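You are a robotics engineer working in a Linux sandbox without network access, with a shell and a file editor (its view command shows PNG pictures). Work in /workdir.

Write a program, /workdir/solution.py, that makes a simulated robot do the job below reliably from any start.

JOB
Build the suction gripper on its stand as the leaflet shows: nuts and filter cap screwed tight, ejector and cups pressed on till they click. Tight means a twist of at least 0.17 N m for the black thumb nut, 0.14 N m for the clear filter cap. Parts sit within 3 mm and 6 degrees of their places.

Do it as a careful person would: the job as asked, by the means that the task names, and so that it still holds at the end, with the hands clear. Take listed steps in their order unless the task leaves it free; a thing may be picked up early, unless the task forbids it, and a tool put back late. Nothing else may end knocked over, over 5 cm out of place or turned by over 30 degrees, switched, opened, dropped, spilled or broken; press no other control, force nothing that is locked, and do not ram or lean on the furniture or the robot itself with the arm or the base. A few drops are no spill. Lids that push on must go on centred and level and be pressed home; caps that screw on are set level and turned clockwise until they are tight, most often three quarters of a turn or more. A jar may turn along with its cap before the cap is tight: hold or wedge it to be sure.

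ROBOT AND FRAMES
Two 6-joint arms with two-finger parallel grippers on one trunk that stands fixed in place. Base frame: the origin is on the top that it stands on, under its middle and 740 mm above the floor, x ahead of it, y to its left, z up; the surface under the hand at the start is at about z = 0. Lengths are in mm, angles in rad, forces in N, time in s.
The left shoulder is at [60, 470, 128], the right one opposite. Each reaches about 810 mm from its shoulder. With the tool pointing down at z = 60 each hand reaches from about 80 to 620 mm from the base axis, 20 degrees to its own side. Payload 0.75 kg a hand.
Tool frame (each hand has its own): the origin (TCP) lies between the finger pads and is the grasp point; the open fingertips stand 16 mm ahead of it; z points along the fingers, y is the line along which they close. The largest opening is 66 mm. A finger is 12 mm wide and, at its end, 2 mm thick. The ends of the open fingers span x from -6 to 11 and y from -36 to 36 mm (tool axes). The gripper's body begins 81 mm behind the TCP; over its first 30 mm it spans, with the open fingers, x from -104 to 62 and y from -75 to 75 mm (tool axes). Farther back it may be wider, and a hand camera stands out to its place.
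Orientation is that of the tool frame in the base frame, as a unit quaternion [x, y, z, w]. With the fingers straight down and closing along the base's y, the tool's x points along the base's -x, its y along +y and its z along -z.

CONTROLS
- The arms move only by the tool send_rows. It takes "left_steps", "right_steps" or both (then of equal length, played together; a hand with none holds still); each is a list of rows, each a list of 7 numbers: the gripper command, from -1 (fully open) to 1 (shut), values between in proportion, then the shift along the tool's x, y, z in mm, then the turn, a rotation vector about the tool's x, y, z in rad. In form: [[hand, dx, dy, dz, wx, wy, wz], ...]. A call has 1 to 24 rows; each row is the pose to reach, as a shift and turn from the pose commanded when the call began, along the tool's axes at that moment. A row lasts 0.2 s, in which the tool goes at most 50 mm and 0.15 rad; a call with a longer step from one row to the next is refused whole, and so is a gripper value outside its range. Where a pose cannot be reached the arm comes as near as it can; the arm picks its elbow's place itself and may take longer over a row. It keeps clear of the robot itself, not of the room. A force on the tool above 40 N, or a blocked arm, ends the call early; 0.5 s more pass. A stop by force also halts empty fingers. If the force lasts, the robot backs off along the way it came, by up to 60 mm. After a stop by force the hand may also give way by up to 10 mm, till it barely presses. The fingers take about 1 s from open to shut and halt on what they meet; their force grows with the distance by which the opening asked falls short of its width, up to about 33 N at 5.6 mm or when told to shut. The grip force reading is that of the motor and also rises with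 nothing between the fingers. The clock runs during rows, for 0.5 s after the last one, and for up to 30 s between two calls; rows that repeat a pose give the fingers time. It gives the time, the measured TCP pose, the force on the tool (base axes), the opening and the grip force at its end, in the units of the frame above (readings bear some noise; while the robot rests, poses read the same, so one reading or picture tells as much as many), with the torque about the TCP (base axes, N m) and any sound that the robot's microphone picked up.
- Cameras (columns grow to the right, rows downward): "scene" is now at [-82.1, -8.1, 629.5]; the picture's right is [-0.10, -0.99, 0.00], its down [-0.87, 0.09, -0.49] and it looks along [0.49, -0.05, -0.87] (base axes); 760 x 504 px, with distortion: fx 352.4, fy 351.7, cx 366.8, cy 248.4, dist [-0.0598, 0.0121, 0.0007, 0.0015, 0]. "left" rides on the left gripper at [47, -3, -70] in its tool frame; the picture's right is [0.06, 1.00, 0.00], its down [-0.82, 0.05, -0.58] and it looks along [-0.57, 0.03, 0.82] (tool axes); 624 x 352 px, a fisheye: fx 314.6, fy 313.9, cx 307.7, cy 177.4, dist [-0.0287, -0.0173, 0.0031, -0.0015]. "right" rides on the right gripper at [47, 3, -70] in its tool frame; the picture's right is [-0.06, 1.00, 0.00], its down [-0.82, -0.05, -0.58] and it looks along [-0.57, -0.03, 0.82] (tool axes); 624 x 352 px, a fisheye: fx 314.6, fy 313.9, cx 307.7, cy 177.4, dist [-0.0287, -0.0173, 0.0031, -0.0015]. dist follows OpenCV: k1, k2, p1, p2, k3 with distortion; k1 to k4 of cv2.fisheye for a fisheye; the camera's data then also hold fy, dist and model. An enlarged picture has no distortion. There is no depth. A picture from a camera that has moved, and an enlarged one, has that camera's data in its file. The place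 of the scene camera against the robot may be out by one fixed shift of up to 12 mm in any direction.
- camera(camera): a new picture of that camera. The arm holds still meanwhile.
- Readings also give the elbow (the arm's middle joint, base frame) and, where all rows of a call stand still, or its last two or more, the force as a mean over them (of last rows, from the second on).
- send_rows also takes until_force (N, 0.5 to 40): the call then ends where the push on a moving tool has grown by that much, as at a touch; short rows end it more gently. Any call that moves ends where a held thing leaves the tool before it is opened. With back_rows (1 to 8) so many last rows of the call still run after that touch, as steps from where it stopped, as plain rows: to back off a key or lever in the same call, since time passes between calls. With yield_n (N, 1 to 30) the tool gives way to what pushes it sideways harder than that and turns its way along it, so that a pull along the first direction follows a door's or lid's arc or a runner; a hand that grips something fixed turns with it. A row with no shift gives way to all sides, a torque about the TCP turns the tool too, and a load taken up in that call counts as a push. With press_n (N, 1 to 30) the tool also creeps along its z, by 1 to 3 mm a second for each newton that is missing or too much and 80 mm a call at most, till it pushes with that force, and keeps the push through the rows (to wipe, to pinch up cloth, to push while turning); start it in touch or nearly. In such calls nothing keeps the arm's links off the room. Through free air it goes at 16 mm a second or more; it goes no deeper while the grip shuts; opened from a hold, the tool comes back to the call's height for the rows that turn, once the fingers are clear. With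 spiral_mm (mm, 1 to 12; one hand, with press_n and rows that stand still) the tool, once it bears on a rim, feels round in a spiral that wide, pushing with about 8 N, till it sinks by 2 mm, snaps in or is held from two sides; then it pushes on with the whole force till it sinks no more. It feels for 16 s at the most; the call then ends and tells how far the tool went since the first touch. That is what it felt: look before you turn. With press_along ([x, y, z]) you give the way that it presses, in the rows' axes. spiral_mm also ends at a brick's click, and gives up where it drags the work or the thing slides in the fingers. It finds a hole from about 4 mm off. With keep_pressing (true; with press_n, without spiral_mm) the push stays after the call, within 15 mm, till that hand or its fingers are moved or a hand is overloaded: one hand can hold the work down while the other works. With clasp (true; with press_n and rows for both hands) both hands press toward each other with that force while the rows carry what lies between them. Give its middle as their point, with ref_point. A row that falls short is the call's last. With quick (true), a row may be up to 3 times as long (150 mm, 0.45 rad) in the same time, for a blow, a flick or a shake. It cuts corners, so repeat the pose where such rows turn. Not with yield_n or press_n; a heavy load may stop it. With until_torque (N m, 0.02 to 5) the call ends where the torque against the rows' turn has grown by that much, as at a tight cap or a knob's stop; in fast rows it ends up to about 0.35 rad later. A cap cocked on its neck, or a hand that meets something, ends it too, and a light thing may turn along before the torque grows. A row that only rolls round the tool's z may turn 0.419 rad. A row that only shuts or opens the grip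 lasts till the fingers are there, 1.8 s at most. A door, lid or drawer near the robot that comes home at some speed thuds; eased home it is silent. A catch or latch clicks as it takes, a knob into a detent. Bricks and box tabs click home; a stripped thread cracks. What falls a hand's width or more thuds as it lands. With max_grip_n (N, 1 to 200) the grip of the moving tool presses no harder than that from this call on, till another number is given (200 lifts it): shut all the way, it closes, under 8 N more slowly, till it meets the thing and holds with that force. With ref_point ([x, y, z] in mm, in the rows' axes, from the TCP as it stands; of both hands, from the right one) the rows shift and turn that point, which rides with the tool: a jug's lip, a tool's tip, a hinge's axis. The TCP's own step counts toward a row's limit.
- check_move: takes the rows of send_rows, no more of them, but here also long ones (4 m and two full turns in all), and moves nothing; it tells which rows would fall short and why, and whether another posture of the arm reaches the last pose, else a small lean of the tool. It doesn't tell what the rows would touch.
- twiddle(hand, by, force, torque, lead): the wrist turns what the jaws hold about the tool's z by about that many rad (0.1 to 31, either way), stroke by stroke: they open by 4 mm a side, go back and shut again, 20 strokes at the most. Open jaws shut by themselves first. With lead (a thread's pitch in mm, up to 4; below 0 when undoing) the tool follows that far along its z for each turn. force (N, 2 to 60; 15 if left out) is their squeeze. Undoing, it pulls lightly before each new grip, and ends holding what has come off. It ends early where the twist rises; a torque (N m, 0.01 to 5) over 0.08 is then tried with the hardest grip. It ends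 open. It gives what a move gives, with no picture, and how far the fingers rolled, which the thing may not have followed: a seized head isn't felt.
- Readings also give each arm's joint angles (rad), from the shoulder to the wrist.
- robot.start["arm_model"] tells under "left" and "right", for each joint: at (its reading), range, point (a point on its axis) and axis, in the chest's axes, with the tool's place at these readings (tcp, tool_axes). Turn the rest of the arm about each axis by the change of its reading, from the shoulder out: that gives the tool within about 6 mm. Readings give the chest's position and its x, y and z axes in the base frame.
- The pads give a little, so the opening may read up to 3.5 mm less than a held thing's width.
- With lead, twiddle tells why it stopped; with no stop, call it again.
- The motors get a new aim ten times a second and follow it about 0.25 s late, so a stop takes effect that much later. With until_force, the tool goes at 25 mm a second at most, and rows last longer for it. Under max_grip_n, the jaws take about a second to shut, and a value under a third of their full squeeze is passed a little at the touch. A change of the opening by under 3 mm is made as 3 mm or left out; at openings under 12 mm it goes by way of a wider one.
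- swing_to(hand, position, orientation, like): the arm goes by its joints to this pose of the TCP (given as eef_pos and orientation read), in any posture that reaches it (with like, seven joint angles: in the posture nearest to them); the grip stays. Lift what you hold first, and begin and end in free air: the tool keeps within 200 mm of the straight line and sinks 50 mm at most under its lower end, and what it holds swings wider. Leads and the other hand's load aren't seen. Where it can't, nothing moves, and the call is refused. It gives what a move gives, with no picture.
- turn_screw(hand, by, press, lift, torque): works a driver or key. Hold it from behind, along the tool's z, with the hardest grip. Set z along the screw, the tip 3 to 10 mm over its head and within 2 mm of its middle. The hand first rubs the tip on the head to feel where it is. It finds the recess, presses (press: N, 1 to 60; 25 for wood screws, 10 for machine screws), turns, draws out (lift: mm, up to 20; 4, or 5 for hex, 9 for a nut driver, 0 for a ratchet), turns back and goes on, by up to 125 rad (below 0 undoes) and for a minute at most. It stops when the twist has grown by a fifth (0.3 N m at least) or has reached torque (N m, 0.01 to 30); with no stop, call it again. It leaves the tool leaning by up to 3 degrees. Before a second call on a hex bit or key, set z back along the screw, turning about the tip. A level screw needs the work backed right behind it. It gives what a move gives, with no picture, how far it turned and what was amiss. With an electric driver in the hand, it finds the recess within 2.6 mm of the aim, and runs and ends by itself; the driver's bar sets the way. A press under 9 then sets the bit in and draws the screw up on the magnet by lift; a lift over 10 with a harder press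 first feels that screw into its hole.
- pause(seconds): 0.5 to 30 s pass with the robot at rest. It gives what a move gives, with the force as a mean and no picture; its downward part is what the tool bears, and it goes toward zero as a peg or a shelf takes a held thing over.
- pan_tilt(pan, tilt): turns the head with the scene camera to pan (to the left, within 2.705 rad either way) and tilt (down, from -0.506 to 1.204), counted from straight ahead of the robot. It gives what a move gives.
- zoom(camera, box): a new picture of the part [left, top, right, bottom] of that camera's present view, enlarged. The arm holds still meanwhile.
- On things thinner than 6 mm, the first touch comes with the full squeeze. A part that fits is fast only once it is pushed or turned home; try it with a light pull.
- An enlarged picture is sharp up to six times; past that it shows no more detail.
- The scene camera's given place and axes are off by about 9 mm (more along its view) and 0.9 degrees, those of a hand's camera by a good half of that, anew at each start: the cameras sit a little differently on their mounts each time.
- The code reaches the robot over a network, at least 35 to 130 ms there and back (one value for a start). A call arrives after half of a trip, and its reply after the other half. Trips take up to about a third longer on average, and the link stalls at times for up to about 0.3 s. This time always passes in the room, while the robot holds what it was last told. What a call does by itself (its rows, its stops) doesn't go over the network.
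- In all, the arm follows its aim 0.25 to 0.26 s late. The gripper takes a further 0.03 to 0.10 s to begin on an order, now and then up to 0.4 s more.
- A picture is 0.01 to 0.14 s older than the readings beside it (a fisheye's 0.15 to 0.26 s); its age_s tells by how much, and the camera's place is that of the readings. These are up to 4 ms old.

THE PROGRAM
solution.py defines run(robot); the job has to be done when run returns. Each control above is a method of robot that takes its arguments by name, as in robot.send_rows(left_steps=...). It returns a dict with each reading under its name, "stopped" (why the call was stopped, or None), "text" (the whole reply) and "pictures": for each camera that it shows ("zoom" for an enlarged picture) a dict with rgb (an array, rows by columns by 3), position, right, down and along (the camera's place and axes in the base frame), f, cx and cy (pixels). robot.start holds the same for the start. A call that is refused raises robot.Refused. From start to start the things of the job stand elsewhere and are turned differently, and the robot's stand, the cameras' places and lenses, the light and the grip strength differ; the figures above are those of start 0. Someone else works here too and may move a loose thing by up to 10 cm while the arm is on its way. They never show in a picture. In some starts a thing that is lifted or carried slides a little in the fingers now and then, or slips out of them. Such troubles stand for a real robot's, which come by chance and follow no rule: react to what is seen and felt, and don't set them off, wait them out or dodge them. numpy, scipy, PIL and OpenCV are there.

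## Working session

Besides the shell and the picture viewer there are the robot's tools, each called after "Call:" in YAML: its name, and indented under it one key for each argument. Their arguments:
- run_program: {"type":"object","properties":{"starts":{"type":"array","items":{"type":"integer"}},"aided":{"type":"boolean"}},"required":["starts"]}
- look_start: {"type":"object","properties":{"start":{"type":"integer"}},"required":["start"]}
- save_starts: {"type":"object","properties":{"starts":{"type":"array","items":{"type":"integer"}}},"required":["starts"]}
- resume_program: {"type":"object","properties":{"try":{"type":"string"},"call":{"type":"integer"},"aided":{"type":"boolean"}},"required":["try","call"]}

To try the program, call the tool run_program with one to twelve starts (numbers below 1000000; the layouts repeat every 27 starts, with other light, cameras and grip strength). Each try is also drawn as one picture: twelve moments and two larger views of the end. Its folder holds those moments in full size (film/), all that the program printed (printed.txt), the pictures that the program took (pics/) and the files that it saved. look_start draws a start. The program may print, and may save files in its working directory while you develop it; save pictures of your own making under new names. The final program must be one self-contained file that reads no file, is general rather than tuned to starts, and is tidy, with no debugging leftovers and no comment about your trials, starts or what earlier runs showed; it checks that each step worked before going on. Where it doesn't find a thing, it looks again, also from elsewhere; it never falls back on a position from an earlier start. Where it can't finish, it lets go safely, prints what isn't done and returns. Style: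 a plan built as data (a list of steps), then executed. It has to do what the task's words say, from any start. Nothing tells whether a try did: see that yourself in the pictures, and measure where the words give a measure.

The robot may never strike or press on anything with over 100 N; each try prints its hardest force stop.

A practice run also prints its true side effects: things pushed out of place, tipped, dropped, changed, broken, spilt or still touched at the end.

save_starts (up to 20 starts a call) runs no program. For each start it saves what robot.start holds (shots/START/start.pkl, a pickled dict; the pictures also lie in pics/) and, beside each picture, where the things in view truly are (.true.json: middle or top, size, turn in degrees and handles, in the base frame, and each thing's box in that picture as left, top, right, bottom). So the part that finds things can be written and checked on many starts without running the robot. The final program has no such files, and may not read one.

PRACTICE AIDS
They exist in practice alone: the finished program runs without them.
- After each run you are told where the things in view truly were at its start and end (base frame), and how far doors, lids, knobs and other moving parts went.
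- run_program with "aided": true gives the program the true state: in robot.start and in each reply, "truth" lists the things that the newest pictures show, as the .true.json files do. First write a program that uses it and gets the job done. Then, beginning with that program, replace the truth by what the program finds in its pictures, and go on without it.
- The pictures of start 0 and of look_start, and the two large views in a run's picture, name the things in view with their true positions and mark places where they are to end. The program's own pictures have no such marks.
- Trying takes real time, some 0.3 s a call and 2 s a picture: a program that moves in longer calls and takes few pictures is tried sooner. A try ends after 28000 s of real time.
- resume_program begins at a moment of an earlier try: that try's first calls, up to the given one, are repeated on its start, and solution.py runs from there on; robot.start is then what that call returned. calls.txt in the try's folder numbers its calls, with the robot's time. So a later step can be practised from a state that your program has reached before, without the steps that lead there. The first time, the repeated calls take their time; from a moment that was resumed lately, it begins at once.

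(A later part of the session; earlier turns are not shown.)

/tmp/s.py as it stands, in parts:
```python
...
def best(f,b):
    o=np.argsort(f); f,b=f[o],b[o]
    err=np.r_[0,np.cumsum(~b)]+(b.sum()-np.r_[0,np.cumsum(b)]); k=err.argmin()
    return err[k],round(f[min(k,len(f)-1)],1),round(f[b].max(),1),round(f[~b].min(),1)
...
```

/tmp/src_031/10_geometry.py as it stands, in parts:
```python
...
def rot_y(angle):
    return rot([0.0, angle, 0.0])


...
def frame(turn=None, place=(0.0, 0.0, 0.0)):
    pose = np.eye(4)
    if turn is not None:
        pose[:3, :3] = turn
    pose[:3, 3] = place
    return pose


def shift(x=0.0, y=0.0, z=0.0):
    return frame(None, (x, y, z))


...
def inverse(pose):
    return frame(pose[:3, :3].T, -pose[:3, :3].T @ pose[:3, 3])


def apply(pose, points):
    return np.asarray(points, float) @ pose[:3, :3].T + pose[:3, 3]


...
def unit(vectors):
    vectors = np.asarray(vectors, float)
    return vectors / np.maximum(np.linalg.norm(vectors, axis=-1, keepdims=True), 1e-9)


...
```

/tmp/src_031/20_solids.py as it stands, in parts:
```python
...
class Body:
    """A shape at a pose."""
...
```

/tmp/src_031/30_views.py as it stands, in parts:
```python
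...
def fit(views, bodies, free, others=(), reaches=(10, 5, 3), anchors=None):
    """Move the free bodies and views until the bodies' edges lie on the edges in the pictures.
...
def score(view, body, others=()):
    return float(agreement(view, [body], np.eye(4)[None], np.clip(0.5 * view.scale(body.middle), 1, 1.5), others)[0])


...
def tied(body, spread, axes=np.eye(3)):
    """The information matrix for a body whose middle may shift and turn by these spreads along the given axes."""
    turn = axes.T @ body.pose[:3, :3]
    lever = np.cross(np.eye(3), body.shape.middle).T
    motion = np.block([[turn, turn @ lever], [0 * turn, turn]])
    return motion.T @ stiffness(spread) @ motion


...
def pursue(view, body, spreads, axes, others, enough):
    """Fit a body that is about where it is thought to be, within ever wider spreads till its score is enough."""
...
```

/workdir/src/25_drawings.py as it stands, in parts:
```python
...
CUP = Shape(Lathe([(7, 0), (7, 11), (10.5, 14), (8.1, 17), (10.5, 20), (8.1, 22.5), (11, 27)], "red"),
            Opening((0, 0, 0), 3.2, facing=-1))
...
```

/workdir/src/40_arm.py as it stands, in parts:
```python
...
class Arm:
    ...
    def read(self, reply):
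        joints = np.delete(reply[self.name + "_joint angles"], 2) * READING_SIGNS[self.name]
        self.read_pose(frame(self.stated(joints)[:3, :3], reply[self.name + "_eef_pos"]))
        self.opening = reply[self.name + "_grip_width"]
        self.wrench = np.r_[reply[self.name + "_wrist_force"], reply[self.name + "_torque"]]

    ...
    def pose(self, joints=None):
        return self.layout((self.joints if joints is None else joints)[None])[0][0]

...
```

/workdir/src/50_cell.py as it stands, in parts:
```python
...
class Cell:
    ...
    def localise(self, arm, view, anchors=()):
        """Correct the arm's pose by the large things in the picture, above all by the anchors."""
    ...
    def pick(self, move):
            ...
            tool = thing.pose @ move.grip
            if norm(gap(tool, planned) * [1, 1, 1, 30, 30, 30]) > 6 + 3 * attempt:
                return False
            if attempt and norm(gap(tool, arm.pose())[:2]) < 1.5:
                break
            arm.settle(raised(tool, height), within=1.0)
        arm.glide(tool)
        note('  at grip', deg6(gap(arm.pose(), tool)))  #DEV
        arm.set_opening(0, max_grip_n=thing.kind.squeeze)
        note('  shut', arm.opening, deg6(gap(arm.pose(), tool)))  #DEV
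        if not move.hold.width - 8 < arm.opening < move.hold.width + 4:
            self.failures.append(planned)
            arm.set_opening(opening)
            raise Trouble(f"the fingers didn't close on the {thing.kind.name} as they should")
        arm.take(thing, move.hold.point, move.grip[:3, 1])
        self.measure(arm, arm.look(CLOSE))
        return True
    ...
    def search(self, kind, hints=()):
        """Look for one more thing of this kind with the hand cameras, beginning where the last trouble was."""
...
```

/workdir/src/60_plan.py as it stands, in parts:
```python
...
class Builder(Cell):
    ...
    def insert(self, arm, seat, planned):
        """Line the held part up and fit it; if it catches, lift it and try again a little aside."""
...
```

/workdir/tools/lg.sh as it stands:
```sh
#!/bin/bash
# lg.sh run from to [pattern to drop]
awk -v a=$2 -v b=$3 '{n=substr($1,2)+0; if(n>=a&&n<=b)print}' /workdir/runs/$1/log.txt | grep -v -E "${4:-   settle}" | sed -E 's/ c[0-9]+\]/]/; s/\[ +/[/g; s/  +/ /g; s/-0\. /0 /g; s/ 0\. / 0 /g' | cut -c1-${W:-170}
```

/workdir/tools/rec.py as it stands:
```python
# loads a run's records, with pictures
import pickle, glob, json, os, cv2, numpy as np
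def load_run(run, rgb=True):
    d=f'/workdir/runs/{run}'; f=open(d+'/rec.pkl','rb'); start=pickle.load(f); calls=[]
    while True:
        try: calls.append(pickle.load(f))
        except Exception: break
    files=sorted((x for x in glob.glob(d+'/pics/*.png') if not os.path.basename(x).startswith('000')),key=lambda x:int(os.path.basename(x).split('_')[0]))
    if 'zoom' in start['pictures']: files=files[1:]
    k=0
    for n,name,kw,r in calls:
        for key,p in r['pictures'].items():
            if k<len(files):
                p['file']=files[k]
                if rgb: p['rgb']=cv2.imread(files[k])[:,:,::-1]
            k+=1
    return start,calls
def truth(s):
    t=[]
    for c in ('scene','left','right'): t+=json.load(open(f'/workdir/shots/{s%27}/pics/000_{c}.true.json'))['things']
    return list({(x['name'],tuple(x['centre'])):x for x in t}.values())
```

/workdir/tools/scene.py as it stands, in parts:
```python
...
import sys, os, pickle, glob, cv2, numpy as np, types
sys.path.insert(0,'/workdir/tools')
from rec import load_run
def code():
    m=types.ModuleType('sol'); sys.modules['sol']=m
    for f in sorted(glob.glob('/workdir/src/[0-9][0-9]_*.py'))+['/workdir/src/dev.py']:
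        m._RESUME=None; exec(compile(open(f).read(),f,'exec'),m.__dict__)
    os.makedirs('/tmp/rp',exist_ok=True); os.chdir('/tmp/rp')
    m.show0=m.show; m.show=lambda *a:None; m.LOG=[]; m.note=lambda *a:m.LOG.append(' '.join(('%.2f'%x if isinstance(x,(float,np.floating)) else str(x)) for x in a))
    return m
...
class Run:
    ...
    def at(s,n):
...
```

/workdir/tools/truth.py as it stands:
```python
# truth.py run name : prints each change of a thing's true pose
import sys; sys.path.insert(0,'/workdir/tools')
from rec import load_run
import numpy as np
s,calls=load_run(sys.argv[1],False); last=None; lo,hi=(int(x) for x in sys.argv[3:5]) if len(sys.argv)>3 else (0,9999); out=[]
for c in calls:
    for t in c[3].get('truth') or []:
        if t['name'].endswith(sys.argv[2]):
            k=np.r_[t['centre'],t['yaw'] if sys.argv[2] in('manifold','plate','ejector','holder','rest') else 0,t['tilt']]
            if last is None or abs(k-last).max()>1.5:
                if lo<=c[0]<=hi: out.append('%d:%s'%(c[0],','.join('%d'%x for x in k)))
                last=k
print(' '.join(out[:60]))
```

```bash
cd /workdir; cat > /tmp/t4.py <<'EOF'
import sys; sys.path.insert(0,'/workdir/tools')
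from scene import *
m=code()
np.set_printoptions(precision=2)
class Sq:
    def __init__(s,shape,M): s.shape,s.M=shape,M; s.B=np.linalg.inv(M); s.middle,s.radius=shape.middle,shape.radius
    def edges(s,eye,step):
        p,t,o,c=s.shape.edges(s.B@(eye-s.middle)+s.middle,step); return (p-s.middle)@s.M.T+s.middle,t@s.M.T,o,c
    def hides(s,p,eye): return s.shape.hides((p-s.middle)@s.B.T+s.middle,s.B@(eye-s.middle)+s.middle)
for run in ('035_start55','035_start63','035_start66','035_start64','031_start38'):
    R=Run(m,run)
    for n in sorted(R.looks):
        st=R.looks[n]
        if st['held'] is None or st['things'][st['held']][0]!='cup' or 'max_grip_n' not in R.calls[n-1][2]: continue
        b,arm,view=R.at(n); cup=arm.part; d=arm.hold[1,:3]; ax=np.array([0,0,1.]); best=[]
        if abs(d[2])>0.5: e=np.cross(d,[1,0,0])
        else: e=np.cross(d,ax)
        e=m.unit(e)
        for s in np.arange(0.68,1.01,0.04):
          for w in (1,1.1):
            body=m.Body(Sq(cup.shape,np.eye(3)+(s-1)*np.outer(d,d)+(w-1)*np.outer(e,e)),cup.pose)
            m.fit([view],[body],{body:m.tied(body,(0.5,1,0.5,0.5,0.5,0.5),arm.pose()[:3,:3])},reaches=(8,4,2))
            best.append((m.score(view,body),s,w))
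        print(run[-2:],n,'open',arm.opening,'dz%.1f'%d[2],'best',np.array(max(best)),'w1',np.array(max(x for x in best if x[2]==1)),'rigid %.2f'%best[-2][0])
EOF
python3 /tmp/t4.py
```

```text
55 56 open 16.8 dz0.0 best [0.62 0.8  1.  ] w1 [0.62 0.8  1.  ] rigid 0.36
55 630 open 16.5 dz0.0 best [0.61 0.8  1.  ] w1 [0.61 0.8  1.  ] rigid 0.43
55 660 open 17.7 dz-0.0 best [0.67 0.8  1.  ] w1 [0.67 0.8  1.  ] rigid 0.40
55 681 open 16.5 dz-0.0 best [0.67 0.8  1.1 ] w1 [0.66 0.8  1.  ] rigid 0.44
55 727 open 14.2 dz-0.0 best [0.67 0.8  1.  ] w1 [0.67 0.8  1.  ] rigid 0.39
55 774 open 21.5 dz1.0 best [0.61 0.84 1.  ] w1 [0.61 0.84 1.  ] rigid 0.30
55 794 open 17.4 dz0.0 best [0.68 0.8  1.  ] w1 [0.68 0.8  1.  ] rigid 0.45
63 55 open 16.5 dz0.0 best [0.73 0.84 1.1 ] w1 [0.69 0.84 1.  ] rigid 0.34
63 601 open 17.2 dz0.0 best [0.68 0.8  1.  ] w1 [0.68 0.8  1.  ] rigid 0.36
63 632 open 16.2 dz0.0 best [0.73 0.84 1.1 ] w1 [0.71 0.84 1.  ] rigid 0.46
63 668 open 17.5 dz0.0 best [0.78 0.8  1.1 ] w1 [0.77 0.8  1.  ] rigid -0.01
63 698 open 17.2 dz0.0 best [0.64 0.8  1.  ] w1 [0.64 0.8  1.  ] rigid 0.39
63 718 open 17.2 dz0.0 best [0.65 0.84 1.  ] w1 [0.65 0.84 1.  ] rigid 0.44
66 653 open 16.6 dz0.0 best [0.37 0.84 1.1 ] w1 [0.2 1.  1. ] rigid 0.20
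66 698 open 16.8 dz-0.0 best [0.58 0.8  1.  ] w1 [0.58 0.8  1.  ] rigid 0.39
66 733 open 16.6 dz-0.0 best [0.66 0.8  1.  ] w1 [0.66 0.8  1.  ] rigid 0.32
66 775 open 18.1 dz0.0 best [0.63 0.84 1.1 ] w1 [0.62 0.84 1.  ] rigid 0.37
66 797 open 17.2 dz0.0 best [0.71 0.84 1.1 ] w1 [0.71 0.84 1.  ] rigid 0.43
64 83 open 16.8 dz-0.0 best [0.77 0.8  1.1 ] w1 [0.77 0.8  1.  ] rigid 0.29
64 687 open 16.0 dz0.0 best [0.69 0.76 1.1 ] w1 [0.69 0.76 1.  ] rigid 0.39
64 723 open 15.2 dz-0.0 best [0.7  0.76 1.  ] w1 [0.7  0.76 1.  ] rigid 0.44
64 790 open 16.4 dz-0.0 best [0.64 0.8  1.  ] w1 [0.64 0.8  1.  ] rigid 0.24
64 841 open 21.6 dz1.0 best [0.66 0.84 1.  ] w1 [0.66 0.84 1.  ] rigid 0.32
64 864 open 16.4 dz-0.0 best [0.72 0.8  1.1 ] w1 [0.72 0.8  1.  ] rigid 0.43
64 1180 open 14.8 dz-0.0 best [0.02 0.68 1.  ] w1 [0.02 0.68 1.  ] rigid -0.08
64 1310 open 16.0 dz0.0 best [0.62 0.76 1.1 ] w1 [0.61 0.76 1.  ] rigid 0.15
38 38 open 16.0 dz-0.0 best [0.65 0.8  1.  ] w1 [0.65 0.8  1.  ] rigid 0.35
38 820 open 16.0 dz0.0 best [0.69 0.8  1.  ] w1 [0.69 0.8  1.  ] rigid 0.36
38 857 open 16.7 dz0.0 best [0.6 0.8 1. ] w1 [0.6 0.8 1. ] rigid 0.31
38 884 open 16.9 dz0.0 best [0.76 0.8  1.  ] w1 [0.76 0.8  1.  ] rigid 0.32
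38 917 open 16.0 dz0.0 best [0.64 0.84 1.1 ] w1 [0.61 0.8  1.  ] rigid 0.36
38 940 open 16.4 dz-0.0 best [0.77 0.8  1.  ] w1 [0.77 0.8  1.  ] rigid 0.32
38 976 open 22.3 dz1.0 best [0.61 0.88 1.  ] w1 [0.61 0.88 1.  ] rigid 0.29
38 998 open 17.3 dz-0.0 best [0.78 0.84 1.  ] w1 [0.78 0.84 1.  ] rigid 0.38
```

```bash
cd /workdir; cat > /tmp/t5.py <<'EOF'
import sys,re; sys.path.insert(0,'/workdir/tools')
from scene import *
m=code()
np.set_printoptions(precision=1)
class Sq:
    def __init__(s,shape,d): s.shape,s.M=shape,np.eye(3)-0.2*np.outer(d,d); s.B=np.linalg.inv(s.M); s.middle,s.radius=shape.middle,shape.radius
    def edges(s,eye,step):
        p,t,o,c=s.shape.edges(s.B@(eye-s.middle)+s.middle,step); return (p-s.middle)@s.M.T+s.middle,t@s.M.T,o,c
    def hides(s,p,eye): return s.shape.hides((p-s.middle)@s.B.T+s.middle,s.B@(eye-s.middle)+s.middle)
rng=np.random.default_rng(1); res={}
turn=40/m.CUP.radius
S=[(1.2, 0.4, 1.2, turn / 3, turn, turn / 3), (3, 0.4, 3, turn / 3, 2 * turn, turn / 3),(4, 0.6, 4, turn / 2, 8 * turn, turn / 2)]
S2=[(3, 0.5, 3, turn / 2, 4 * turn, turn / 2)]
strategies={'fair':(S,0.45),'good':(S,0.58),'all':(S,0.8),'wide':(S2,1)}
for run in ('035_start55','035_start63','035_start66','035_start56','031_start38','031_start30'):
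    R=Run(m,run); L=open(f'/workdir/runs/{run}/log.txt').read().split('\n'); picks=[]; on=False
    for i,l in enumerate(L):
        if 'STEP' in l: on='cup' in l; ups=[]
        if on and 'line up' in l: ups.append(int(l[1:].split()[0]))
        if on and ' lower 4.5' in l and ups: picks.append((ups[0],ups[-1])); on=False
    for first,last in picks:
        ref=R.at(min(k for k in R.looks if k>last))[1].hold
        for tag,n in (('sq',first),('full',last)):
            b,arm,view=R.at(n); b.localise(arm,view); cup=arm.part; tool=arm.pose(); others=b.bench.bodies([cup])
            for kind,(dx,dz,a) in (('none',(0,0,0)),('big',rng.normal(size=3)*[3,3,8])):
                c=m.apply(ref,cup.shape.middle); hold=m.shift(*c)@m.frame(m.rot_y(a/57.3),(dx,0,dz))@m.shift(*-c)@ref
                for name,(sp,en) in strategies.items():
                    bodies=[m.Body(s,tool@hold) for s in (cup.shape,Sq(cup.shape,hold[1,:3]))]
                    sc=[m.pursue(view,x,sp,tool[:3,:3],others,en) for x in bodies]; x=bodies[int(np.argmax(sc))]
                    h=m.inverse(tool)@x.pose; e=np.r_[h[:3,3]-ref[:3,3],57.3*np.cross(ref[:3,2],h[:3,2])[1]]
                    res.setdefault((tag,kind,name),[]).append(np.r_[e,max(sc)*100,np.argmax(sc)*100])
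for k,v in sorted(res.items()):
    v=np.array(v); print(k,len(v),'mean',v.mean(0),'rms',np.sqrt((v[:,:4]**2).mean(0)),'max',np.abs(v[:,:4]).max(0))
EOF
time python3 /tmp/t5.py
```

```text
('full', 'big', 'all') 24 mean [-0.   0.1 -0.  -0.1 67.6  4.2] rms [0.1 0.3 0.2 0.4] max [0.3 1.3 0.5 1.4]
('full', 'big', 'fair') 24 mean [-0.   0.1 -0.  -0.1 67.6  4.2] rms [0.1 0.3 0.2 0.4] max [0.3 1.3 0.5 1.4]
('full', 'big', 'good') 24 mean [-0.   0.1 -0.  -0.1 67.6  4.2] rms [0.1 0.3 0.2 0.4] max [0.3 1.3 0.5 1.4]
('full', 'big', 'wide') 24 mean [-0.   0.   0.  -0.1 67.5  0. ] rms [0.1 0.1 0.1 0.2] max [0.3 0.2 0.3 1. ]
('full', 'none', 'all') 24 mean [-0.   0.1 -0.  -0.1 67.5  4.2] rms [0.1 0.3 0.1 0.4] max [0.3 1.4 0.4 1.4]
('full', 'none', 'fair') 24 mean [-0.   0.1 -0.  -0.1 67.5  4.2] rms [0.1 0.3 0.1 0.4] max [0.3 1.4 0.4 1.4]
('full', 'none', 'good') 24 mean [-0.   0.1 -0.  -0.1 67.5  4.2] rms [0.1 0.3 0.1 0.4] max [0.3 1.4 0.4 1.4]
('full', 'none', 'wide') 24 mean [-0.   0.  -0.2 -0.6 67.2  4.2] rms [0.1 0.1 1.2 2.7] max [ 0.5  0.2  5.8 13.4]
('sq', 'big', 'all') 24 mean [-0.2 -0.1 -0.  -0.8 65.7 79.2] rms [0.8 0.1 0.9 3.7] max [ 3.7  0.3  4.2 17.9]
('sq', 'big', 'fair') 24 mean [-0.2  0.  -0.  -0.7 65.1 75. ] rms [0.8 0.3 0.9 3.7] max [ 3.7  1.3  4.2 17.9]
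('sq', 'big', 'good') 24 mean [-0.2 -0.1 -0.  -0.8 65.7 79.2] rms [0.8 0.1 0.9 3.7] max [ 3.7  0.3  4.2 17.9]
('sq', 'big', 'wide') 24 mean [-0.2 -0.1 -0.  -0.7 65.7 79.2] rms [0.8 0.2 1.  3.7] max [ 3.8  0.4  4.3 18.1]
('sq', 'none', 'all') 24 mean [-0.1 -0.1  0.2  0.  66.  79.2] rms [0.2 0.1 0.4 0.1] max [0.7 0.3 1.1 0.4]
('sq', 'none', 'fair') 24 mean [-0.1 -0.1  0.2  0.  66.  79.2] rms [0.2 0.1 0.4 0.1] max [0.7 0.3 1.1 0.4]
('sq', 'none', 'good') 24 mean [-0.1 -0.1  0.2  0.  66.  79.2] rms [0.2 0.1 0.4 0.1] max [0.7 0.3 1.1 0.4]
('sq', 'none', 'wide') 24 mean [-0.2 -0.1  0.1 -0.5 65.5 79.2] rms [0.8 0.2 1.1 3.8] max [ 3.8  0.4  4.3 18.1]
real	1m57.833s
user	1m57.510s
sys	0m0.237s
```

```bash
cd /workdir; for k in ejector filter cap nut; do echo $k; python3 tools/st.py $k '035*' | cut -c10-170; done; echo; grep -h -E " plan | shut " runs/03[135]*/log.txt | sed -E 's/^\[[^]]*\] +//' | awk '/^plan/{k=$3; for(i=1;i<=NF;i++) if($i=="w") w=$(i+1)} /^shut/{key=k" "w; n[key]++; v=$2+0; if(v>0){if(!(key in lo)||v<lo[key])lo[key]=v; if(v>hi[key])hi[key]=v; s[key]=s[key]" "v}} END{for(k in n) print k,n[k],lo[k],hi[k]}' | sort
```

```text
ejector
54 532 h8b3 h8 SNAP20
55 565 h8 SNAP24
56 582 TROUBLE | 595 h8 P h9b3 h8b3 h8 SNAP24
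58 525 h6 SNAP16
59 608 h8 SNAP16
60 535 h6 SNAP20
61 551 TROUBLE | 593 h8 SNAP16
62 635 h7 SNAP16
63 562 h8 SNAP20
64 642 h3b3 SNAP20
65 
66 604 h8 SNAP20
filter
54 429 h-1 P h-1
55 458 h2 P h-1
56 474 h-1 P h-1
58 419 h-1 P h-1
59 504 h2 P h-1
60 433 h-1 P h-1
61 445 h-0 P h-0
62 514 h2 P h-1
63 461 h-1 P h-1
64 532 h-1 P h-1
65 454 TROUBLE | 474 TROUBLE | 495 TROUBLE | 527 TROUBLE | 553 TROUBLE | 574 TROUBLE | 599 TROUBLE | 615 TROUBLE
66 463 h-1 P h-1
cap
54 465 h5 =5 t0
55 494 h5 =5 t0
56 515 h5 =3 t0
58 456 h5 =5 t0
59 540 h5 =6 t0
60 471 h5 =5 t0
61 483 h5 =5 t0
62 551 h5 =5 t0
63 497 h5 =5 t0
64 577 h6t4 =5 t0
65 
66 502 h5 =5 t0
nut
54 216 h7 =8 t0 | 250 TROUBLE | 268 h7 =8 t0
55 271 h6 =7 t0 | 298 h6 =8 t0
56 255 h6 =8 t0 | 287 h6 =8 t0
58 238 h6 =8 t0 | 263 h6 =8 t0
59 288 h6 =7 t0 | 313 h7 =9 t0
60 234 h6 =7 t0 | 269 h6 =8 t0
61 259 h6 =7 t0 | 285 h6 =7 t0
62 294 h7 =7 t0 | 321 h7 =8 t0
63 279 h6 =8 t0 | 303 h6 =8 t0
64 343 h6 =8 t0 | 373 h7 =9 t0
65 243 h20b3 o1! h15b7 o1 o3 o5! h5 =7 t0 | 288 h5 =8 t0
66 247 h6 =6 t0 | 277 h6 =6 t0

cap 31.60 31 30 33.4
cup 14 5 9.9 14.2
cup 21 135 14.8 18.7
cup 27 9 20.8 23.1
ejector 40 46 38.7 41.1
ejector 56 3 54.8 55.1
filter 14 38 5.8 12.9
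keeper 52 28 51.2 51.5
manifold 56 28 55.4 55.7
nut 23.40 62 22.3 23
plunger 10 3 8.2 8.6
plunger 9.60 116 8.4 8.8
```

```bash
cd /workdir; for k in manifold plunger keeper; do echo $k; python3 tools/st.py $k '035*' | cut -c10-200; done; python3 - <<'EOF'
import re,glob,numpy as np
# lateral travel while pressing, in pushes that clicked
out={}
for r in sorted(glob.glob('/workdir/runs/03[135]*')):
    tot=np.zeros(3); kind=None; worst=0; deep=0
    for l in open(r+'/log.txt'):
        if 'STEP' in l: kind=[k for k in ('cup','ejector','filter') if k in l]
        g=re.search(r'press (\d+) \[[^\]]*\] \[([^\]]*)\] (\S+) ?(SNAP)?',l)
        if g:
            if g[1]=='8': tot=np.zeros(3); worst=deep=0
            if g[1]=='0': out.setdefault((kind[0],bool(g[4])),[]).append((round(worst,1),round(deep,1))); continue
            tot+=np.array(g[2].split(),float)[:3]
            if not g[4]: worst=max(worst,np.hypot(*tot[:2])); deep=max(deep,-tot[2])
for k,v in out.items():
    v=np.array(v); print(k,len(v),'lateral',np.sort(v[:,0])[-6:],'deep',np.sort(v[:,1])[-6:], 'min',v.min(0))
EOF
```

```text
manifold
54 29 h0 =-0
55 67 h-0 =-0
56 50 h-0 =-0
58 49 h0 =0
59 98 h-0 =-0
60 48 h14 o1! h-0 =0
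61 29 h-0 =-0
62 52 h1b5 =-0
63 68 h0 =-0
64 96 h16 o1 o3 o5 h1b3 =-0
65 51 h0 =-0
66 52 h-0 =-0
plunger
54 53 h0 =-0 t0 | 79 h-0 =-1 t0 | 112 h0 =-0 t0 | 139 h0 =0 t0
55 99 h-0 =-2 t0 | 129 h12b3 o1 o3 o5 h-0 =-1 t0 | 170 h1 =-1 t0 | 202 h0 =-2 t0
56 87 h-0 =-2 t0 | 113 h0 =-1 t0 | 140 h0 =-1 t0 | 165 h-0 =-1 t0
58 79 h0 =-0 t0 | 105 h-0 =-2 t0 | 132 h0 =-1 t0 | 160 h0 =-1 t0
59 137 h1t4 =-1 t0 | 163 h0 =-1 t0 | 191 h0 =-1 t0 | 220 h0 =-0 t0
60 81 h-0 =-2 t0 | 110 h-0 =-1 t0 | 138 h0 =-0 t0 | 168 h0 =0 t0
61 76 h0 =-2 t0 | 104 h-0 =-2 t0 | 132 h0 =0 t0 | 172 h-1 =-1 t0
62 86 h-0 =-1 t0 | 124 h0 =-1 t0 | 152 h0 =-0 t0 | 177 TROUBLE | 197 TROUBLE | 211 h-0 =-1 t0
63 107 h-0 =-2 t0 | 143 h-0 =-2 t0 | 177 h0 =-0 t0 | 208 h-0 =-1 t0
64 154 h-0 =-2 t0 | 181 h12 o1 o3 o5 h-0 =-1 t0 | 226 h1 =-0 t0 | 257 h11 o1! h0 =-0 t0
65 79 h-0 =-1 t0 | 106 h-0 =-1 t0 | 141 h-0 =-2 t0 | 171 h0 =-1 t0
66 81 h-1 =-2 t0 | 109 h-0 =-2 t0 | 146 h0 =-0 t0 | 179 h-0 =-1 t0
keeper
54 169 h13t10 o1 o3! h5t4 o1! h1 =0 t0
55 234 h0 =0 t0
56 198 h32b3 o1 o3 o5 h0 =0 t0
58 186 h31 o1 o3 o5 h23 o1! h0 =0 t0
59 248 h22 o1! h0 =0 t0
60 193 h12t10 o1 o3! h1 =1 t0
61 199 TROUBLE | 221 h9 o1 o3! h0 =0 t0
62 251 h29t6 o1! h13t10 o1 o3! h2(0)t5 =0 t0
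63 236 h32 o1 o3! h0 =0 t0
64 298 h0 =0 t0
65 202 h5 o1! h1 =0 t0
66 209 h0 =0 t0
('filter', False) 37 lateral [ 7.7  8.1  8.2  8.2  8.3 10.1] deep [19.6 19.7 19.8 20.1 20.2 23.4] min [0.2 0.3]
('ejector', True) 21 lateral [1.2 1.3 1.4 1.5 1.7 2.2] deep [3.8 3.9 4.9 5.2 5.3 5.7] min [0.3 0.3]
('cup', True) 73 lateral [0.8 0.8 0.9 0.9 0.9 1.2] deep [3.2 3.3 3.5 3.7 4.2 5.2] min [0.1 0.7]
('ejector', False) 4 lateral [0.4 2.3 2.3 2.5] deep [0.5 5.4 6.1 6.3] min [0.4 0.5]
('cup', False) 60 lateral [10.5 11.  12.5 13.1 15.7 15.9] deep [23.  23.2 23.8 29.8 31.5 32.9] min [2.4 1.6]
```

```bash
cd /workdir; for s in 55 63; do n=$(grep "STEP 12" runs/035_start$s/log.txt | head -1 | cut -c2- | cut -d' ' -f1); tools/lg.sh 035_start$s $n $((n+38)) "settle|localise|  move|follow|line up" | tail -17; python3 tools/truth.py 035_start$s filter $((n+15)) $((n+40)); done;  tools/lg.sh 035_start56 595 660 "settle|localise|  move|follow|line up" | cut -c1-130| head -50
```

```text
[476 834s] lower 9.00 [0. -0.2 -9.1 0 0 0.1] [-0.9 0.7 0.7]
[477 835s] lower 13.50 [0.2 0.1 -10.3 0.2 0 0.1] [-1.4 -0.1 4.5]
[478 836s] lower 18.00 [0. 0.5 -13.5 0.4 -0.1 0.1] [-0.6 0.1 9.4]
[479 838s] lower 22.50 [0. 0.4 -15.3 0.4 -0.1 0.2] [-2.1 -2.6 12.7]
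[481 839s] seen filter [1.1 -0.3 1.6 0.3 -0.2 0 ] TRUE-1.0,+0.4,+1.5/t1~0
[484 843s] press 8 [0.5 1.8 5. ] [-0.3 -0.3 0 0 0.1 -0.2] 12.20 
[485 845s] press 12 [0.3 1. 12.7] [0.1 0.1 -0.4 0.2 0.1 -0.1] 12.20 
[486 848s] press 16 [-0.9 -0.2 14.6] [0.2 0.4 -2.4 -0.2 0.1 0 ] 12.20 
[487 850s] press 20 [-0.7 -1.1 19.8] [-0.1 0.1 -0.3 -0.1 0.1 0 ] 12.20 
[488 852s] press 24 [1.5 2. 21.1] [-0.5 -0.2 -1.4 0.2 0 -0.5] 12.20 
[489 854s] press 28 [1.6 2.3 24.8] [0.1 -0.2 -1.6 -0.2 0.1 -0.3] 12.20 
[490 856s] press 32 [-1.9 -0.7 33.7] [0.1 0.1 -1.2 0.1 -0.1 -0.2] 12.20 
[491 858s] press 0 [1.6 -0.6 -1.4] [0.2 -0.2 0.4 -0.1 0 -0.1] 12.20 
[492 858s] seen filter [0.8 -0.4 -0.7 -0.9 -0.6 0 ] TRUE-0.6,+0.3,+0.8/t0~1
[494 862s] STEP 13 set on the filter cap
[494 862s] plan right cap 0.50 [360. -190. 32.] final w 31.60 tilts [0, 0]
[496 867s] refind cap [0.61] [-0.5 -0.2 0.1 1.1 1.3 0 ] TRUE+2.0,-0.6,-0.1/t0~1
473:295,-72,85,0,1 475:295,-73,80,0,1 476:295,-73,76,0,1 478:295,-72,72,0,1 479:295,-72,70,0,1 486:295,-72,67,0,1
[479 827s] lower 9.00 [0.9 0.1 -8.3 0.1 0 -0.1] [0.2 0.8 1.9]
[480 828s] lower 13.50 [0.8 0.1 -11.1 0.4 -0.1 -0.1] [-0.2 -0.3 3.4]
[481 829s] lower 18.00 [1. 0.7 -14.9 0.5 -0.2 -0.1] [-1.4 0.5 5.3]
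[482 831s] lower 22.50 [0.9 0.9 -17.2 0.4 -0.2 0 ] [-1.8 -2.9 14.7]
[484 832s] seen filter [1.3 0.3 -1.3 0.3 0 0 ] TRUE-1.2,-0.2,+1.4/t1~0
[487 836s] press 8 [0.8 -0.4 7.3] [0 0 0 0.1 0.1 0.1] 12.20 
[488 838s] press 12 [-0.5 -0.6 13.9] [0 0.1 0 0 0 0.1] 12.20 
[489 840s] press 16 [0.1 0.7 14.3] [0. 0 0 -0.1 0.1 0.1] 12.20 
[490 842s] press 20 [-0.2 -0.1 20.9] [-0.1 0.1 -0.2 0 0 0.1] 12.20 
[491 844s] press 24 [0.4 1.7 24.5] [0. 0 -0.1 -0.1 0 0 ] 12.20 
[492 846s] press 28 [0.2 0.7 24.1] [0 0 -0.4 0.1 0 0 ] 12.20 
[493 848s] press 32 [0.4 -0.3 33.8] [-0.2 0.3 -2.2 -0.3 0 0.4] 12.20 
[494 850s] press 0 [0.6 0.6 -0.9] [0.2 -0.2 0.2 0 0.1 -0.2] 12.20 
[495 850s] seen filter [1.4 0.2 -1.4 -0.3 -0.8 0 ] TRUE-1.2,-0.2,+1.5/t0~0
[497 854s] STEP 13 set on the filter cap
[497 854s] plan right cap 0.50 [323. -22. 18.] final w 31.60 tilts [0, 0]
[499 857s] refind cap [0.68] [0.9 0.3 0 -0.1 -0.5 0 ] TRUE+0.4,+0.0,+0.0/t0~0
478:244,-73,80,0,1 479:244,-73,76,0,1 480:244,-73,73,0,1 481:245,-72,69,0,1 482:245,-72,67,0,1
[595 1033s] survey [('wide tray', 1.0, [260.0, -260.0, 9.0]), ('long tray', 0.93, [379.0, -260.0, 7.0]), ('leaflet', 0.8, [519.0, 
[595 1033s] STEP 15 press in the ejector
[595 1033s] plan right ejector 4.25 [309. -432. 9.] final w 40 tilts [37, 53]
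[597 1040s] refind ejector [0.66] [0.6 -0.1 2. 0.5 -0.1 -0.5] TRUE+0.8,-0.7,-2.0/t90~89
[599 1042s] refind ejector [0.7] [0.1 0.1 0 1.8 -1.1 0 ] TRUE+0.7,-0.7,-2.0/t90~87
[600 1044s] at grip [-0.7 0 -1.1 -0.1 0.4 0 ]
[601 1046s] shut 38.90 [-1.3 -0.3 -1.8 -0.1 0.3 0 ]
[602 1046s] refind ejector [0.61] [-0.2 -0.4 -0.8 -0.7 0 0 ] TRUE+0.2,-0.7,-1.5/t90~87
[608 1058s] sketch lost 0.65 [66.5 66.5 66.5]
[608 1058s] refind ejector [0.51] [0.1 0.1 0.7 -1.9 0.2 -1.2] TRUE-1.9,-0.3,-1.6/t2~1
[612 1065s] lower 4.50 [0.1 0.5 -2.5 0 0.2 -0.2] [0.1 0.6 2.8]
[613 1066s] lower 9.00 [1.2 2. -2.2 0.9 0.2 -0.3] [-1.1 -1.5 7.4]
[615 1067s] sketch lost 0.65 [67.3 67.3 64.1]
[615 1067s] refind ejector [0.44, 0.5] [-0.3 -2.5 -1.4 -0.4 0.3 -0.4] TRUE-1.6,+2.8,+0.2/t1~0
[615 1067s] seen ejector [2.3 -0.1 7.8 0.4 0.5 -0.8] TRUE-0.2,+3.3,+0.2/t1~0
[618 1072s] press 8 [0.1 2.5 6.9] [-0.1 -0.3 -0.2 0.3 0.1 -0.2] 38.90 
[619 1074s] press 12 [0.2 -1.4 11.6] [0. 0.1 0 -0.1 -0.1 0.1] 38.90 
[620 1076s] press 16 [-0.9 1. 16.8] [0.1 -0.1 0 -0.1 0 0. ] 38.90 
[621 1078s] press 20 [0.6 2.2 17.9] [-0.1 0 0. 0 0.1 -0.1] 38.90 
[622 1080s] press 24 [-0.2 -2.5 24.7] [0.1 0 -0.1 0 -0.1 -0.1] 38.90 
[623 1082s] press 28 [1.1 3.9 25.1] [0 0 0 0 0.1 0 ] 38.90 
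[624 1084s] press 32 [0.7 -2.5 31.5] [0 0 -0.1 0 -0.3 0.1] 38.90 
[625 1086s] press 36 [-3.1 -1.7 37.6] [0 -0.1 -0.1 0.1 0.1 -0.2] 38.90 
[626 1088s] press 0 [0.9 -0.1 0.2] [-5.1 3.1 1.4 0.5 0.5 0.7] 38.90 
[627 1088s] sketch lost 0.65 [66. 69.3 72.6]
[627 1088s] refind ejector [0.54] [0.1 -0.6 0.1 -1.1 -0.2 0.3] TRUE-1.8,+3.3,+0.8/t1~1
[627 1088s] seen ejector [-2.8 1.3 9.2 0.1 1. -0.2] TRUE-0.3,+3.7,+0.8/t1~1
[637 1105s] lower 4.50 [0.5 0.4 -2.7 0 -0.2 -0.2] [0. 0.2 2.1]
[638 1106s] lower 9.00 [1.5 1.6 -2.7 0.6 -0.3 -0.4] [0. -2.3 6. ]
[640 1107s] seen ejector [3.3 -0.2 7.6 0.4 -0.1 -0.7] TRUE+0.1,+3.4,+0.4/t2~0
[642 1110s] refind ejector [0.51] [0.2 3.1 1.6 2.2 -0.4 -0.4] TRUE-1.3,-0.3,-2.8/t2~2
[650 1124s] lower 4.50 [-0.4 1. -3.5 0.1 0 0 ] [0.3 -0.6 2.5]
[651 1125s] lower 9.00 [0.6 1.7 -4.2 0.6 -0.4 0 ] [-2.3 -6.1 7.5]
[653 1126s] sketch lost 0.51 [53.6 67.9 71.5]
[653 1126s] refind ejector [0.53] [-0.4 0.4 -0.3 1.5 1.5 0.5] TRUE-0.4,-0.3,-1.0/t2~2
[653 1126s] seen ejector [-0.4 -0.2 8.1 2. 1.4 0 ] TRUE+1.1,+0.2,-1.0/t2~2
[656 1130s] press 8 [-0.3 -0.3 7.9] [-0.1 -0.1 -0.2 0 -0.2 0.1] 38.90 
[657 1132s] press 12 [0.1 -0.5 10.2] [-0.3 -0.4 -1.4 -0.3 0.4 -0.4] 38.90 
[658 1134s] press 16 [-0.4 2. 14.9] [0.3 0.4 -1.3 0.1 -0.1 0 ] 38.90 
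[659 1136s] press 20 [2.2 5.6 16.8] [-0.5 -0.2 -0.7 0 -0.3 0.1] 38.90 
[660 1138s] TEXT send_rows heard: snap
[660 1138s] press 24 [-0.2 1. 20.9] [-0.1 0.4 -3.5 -0.4 0.3 -0.2] 38.90 SNAP
```

```bash
cd /workdir; ls; wc -l src/*; cat build.sh
```

```text
build.sh
exp
pics
runs
shots
solution.py
src
start0
tools
    18 src/00_head.py
    92 src/10_geometry.py
   177 src/20_solids.py
    79 src/25_drawings.py
   305 src/30_views.py
   255 src/35_things.py
   313 src/40_arm.py
   186 src/45_grips.py
   296 src/50_cell.py
   258 src/60_plan.py
   101 src/dev.py
    42 src/kin0.py
  2122 total
#!/bin/bash
# build.sh [run step]  -> development solution.py
cd /workdir
{ for f in src/[0-9][0-9]_*.py; do cat $f; echo; echo; done; if [ -n "$1" ]; then echo "_RESUME = ('$1', $2)"; else echo "_RESUME = None"; fi; cat src/dev.py; cat ${EXTRA:-/dev/null}; } > solution.py
python3 -c "import ast;ast.parse(open('/workdir/solution.py').read())" && python3 -m pyflakes solution.py 2>/dev/null | head
```

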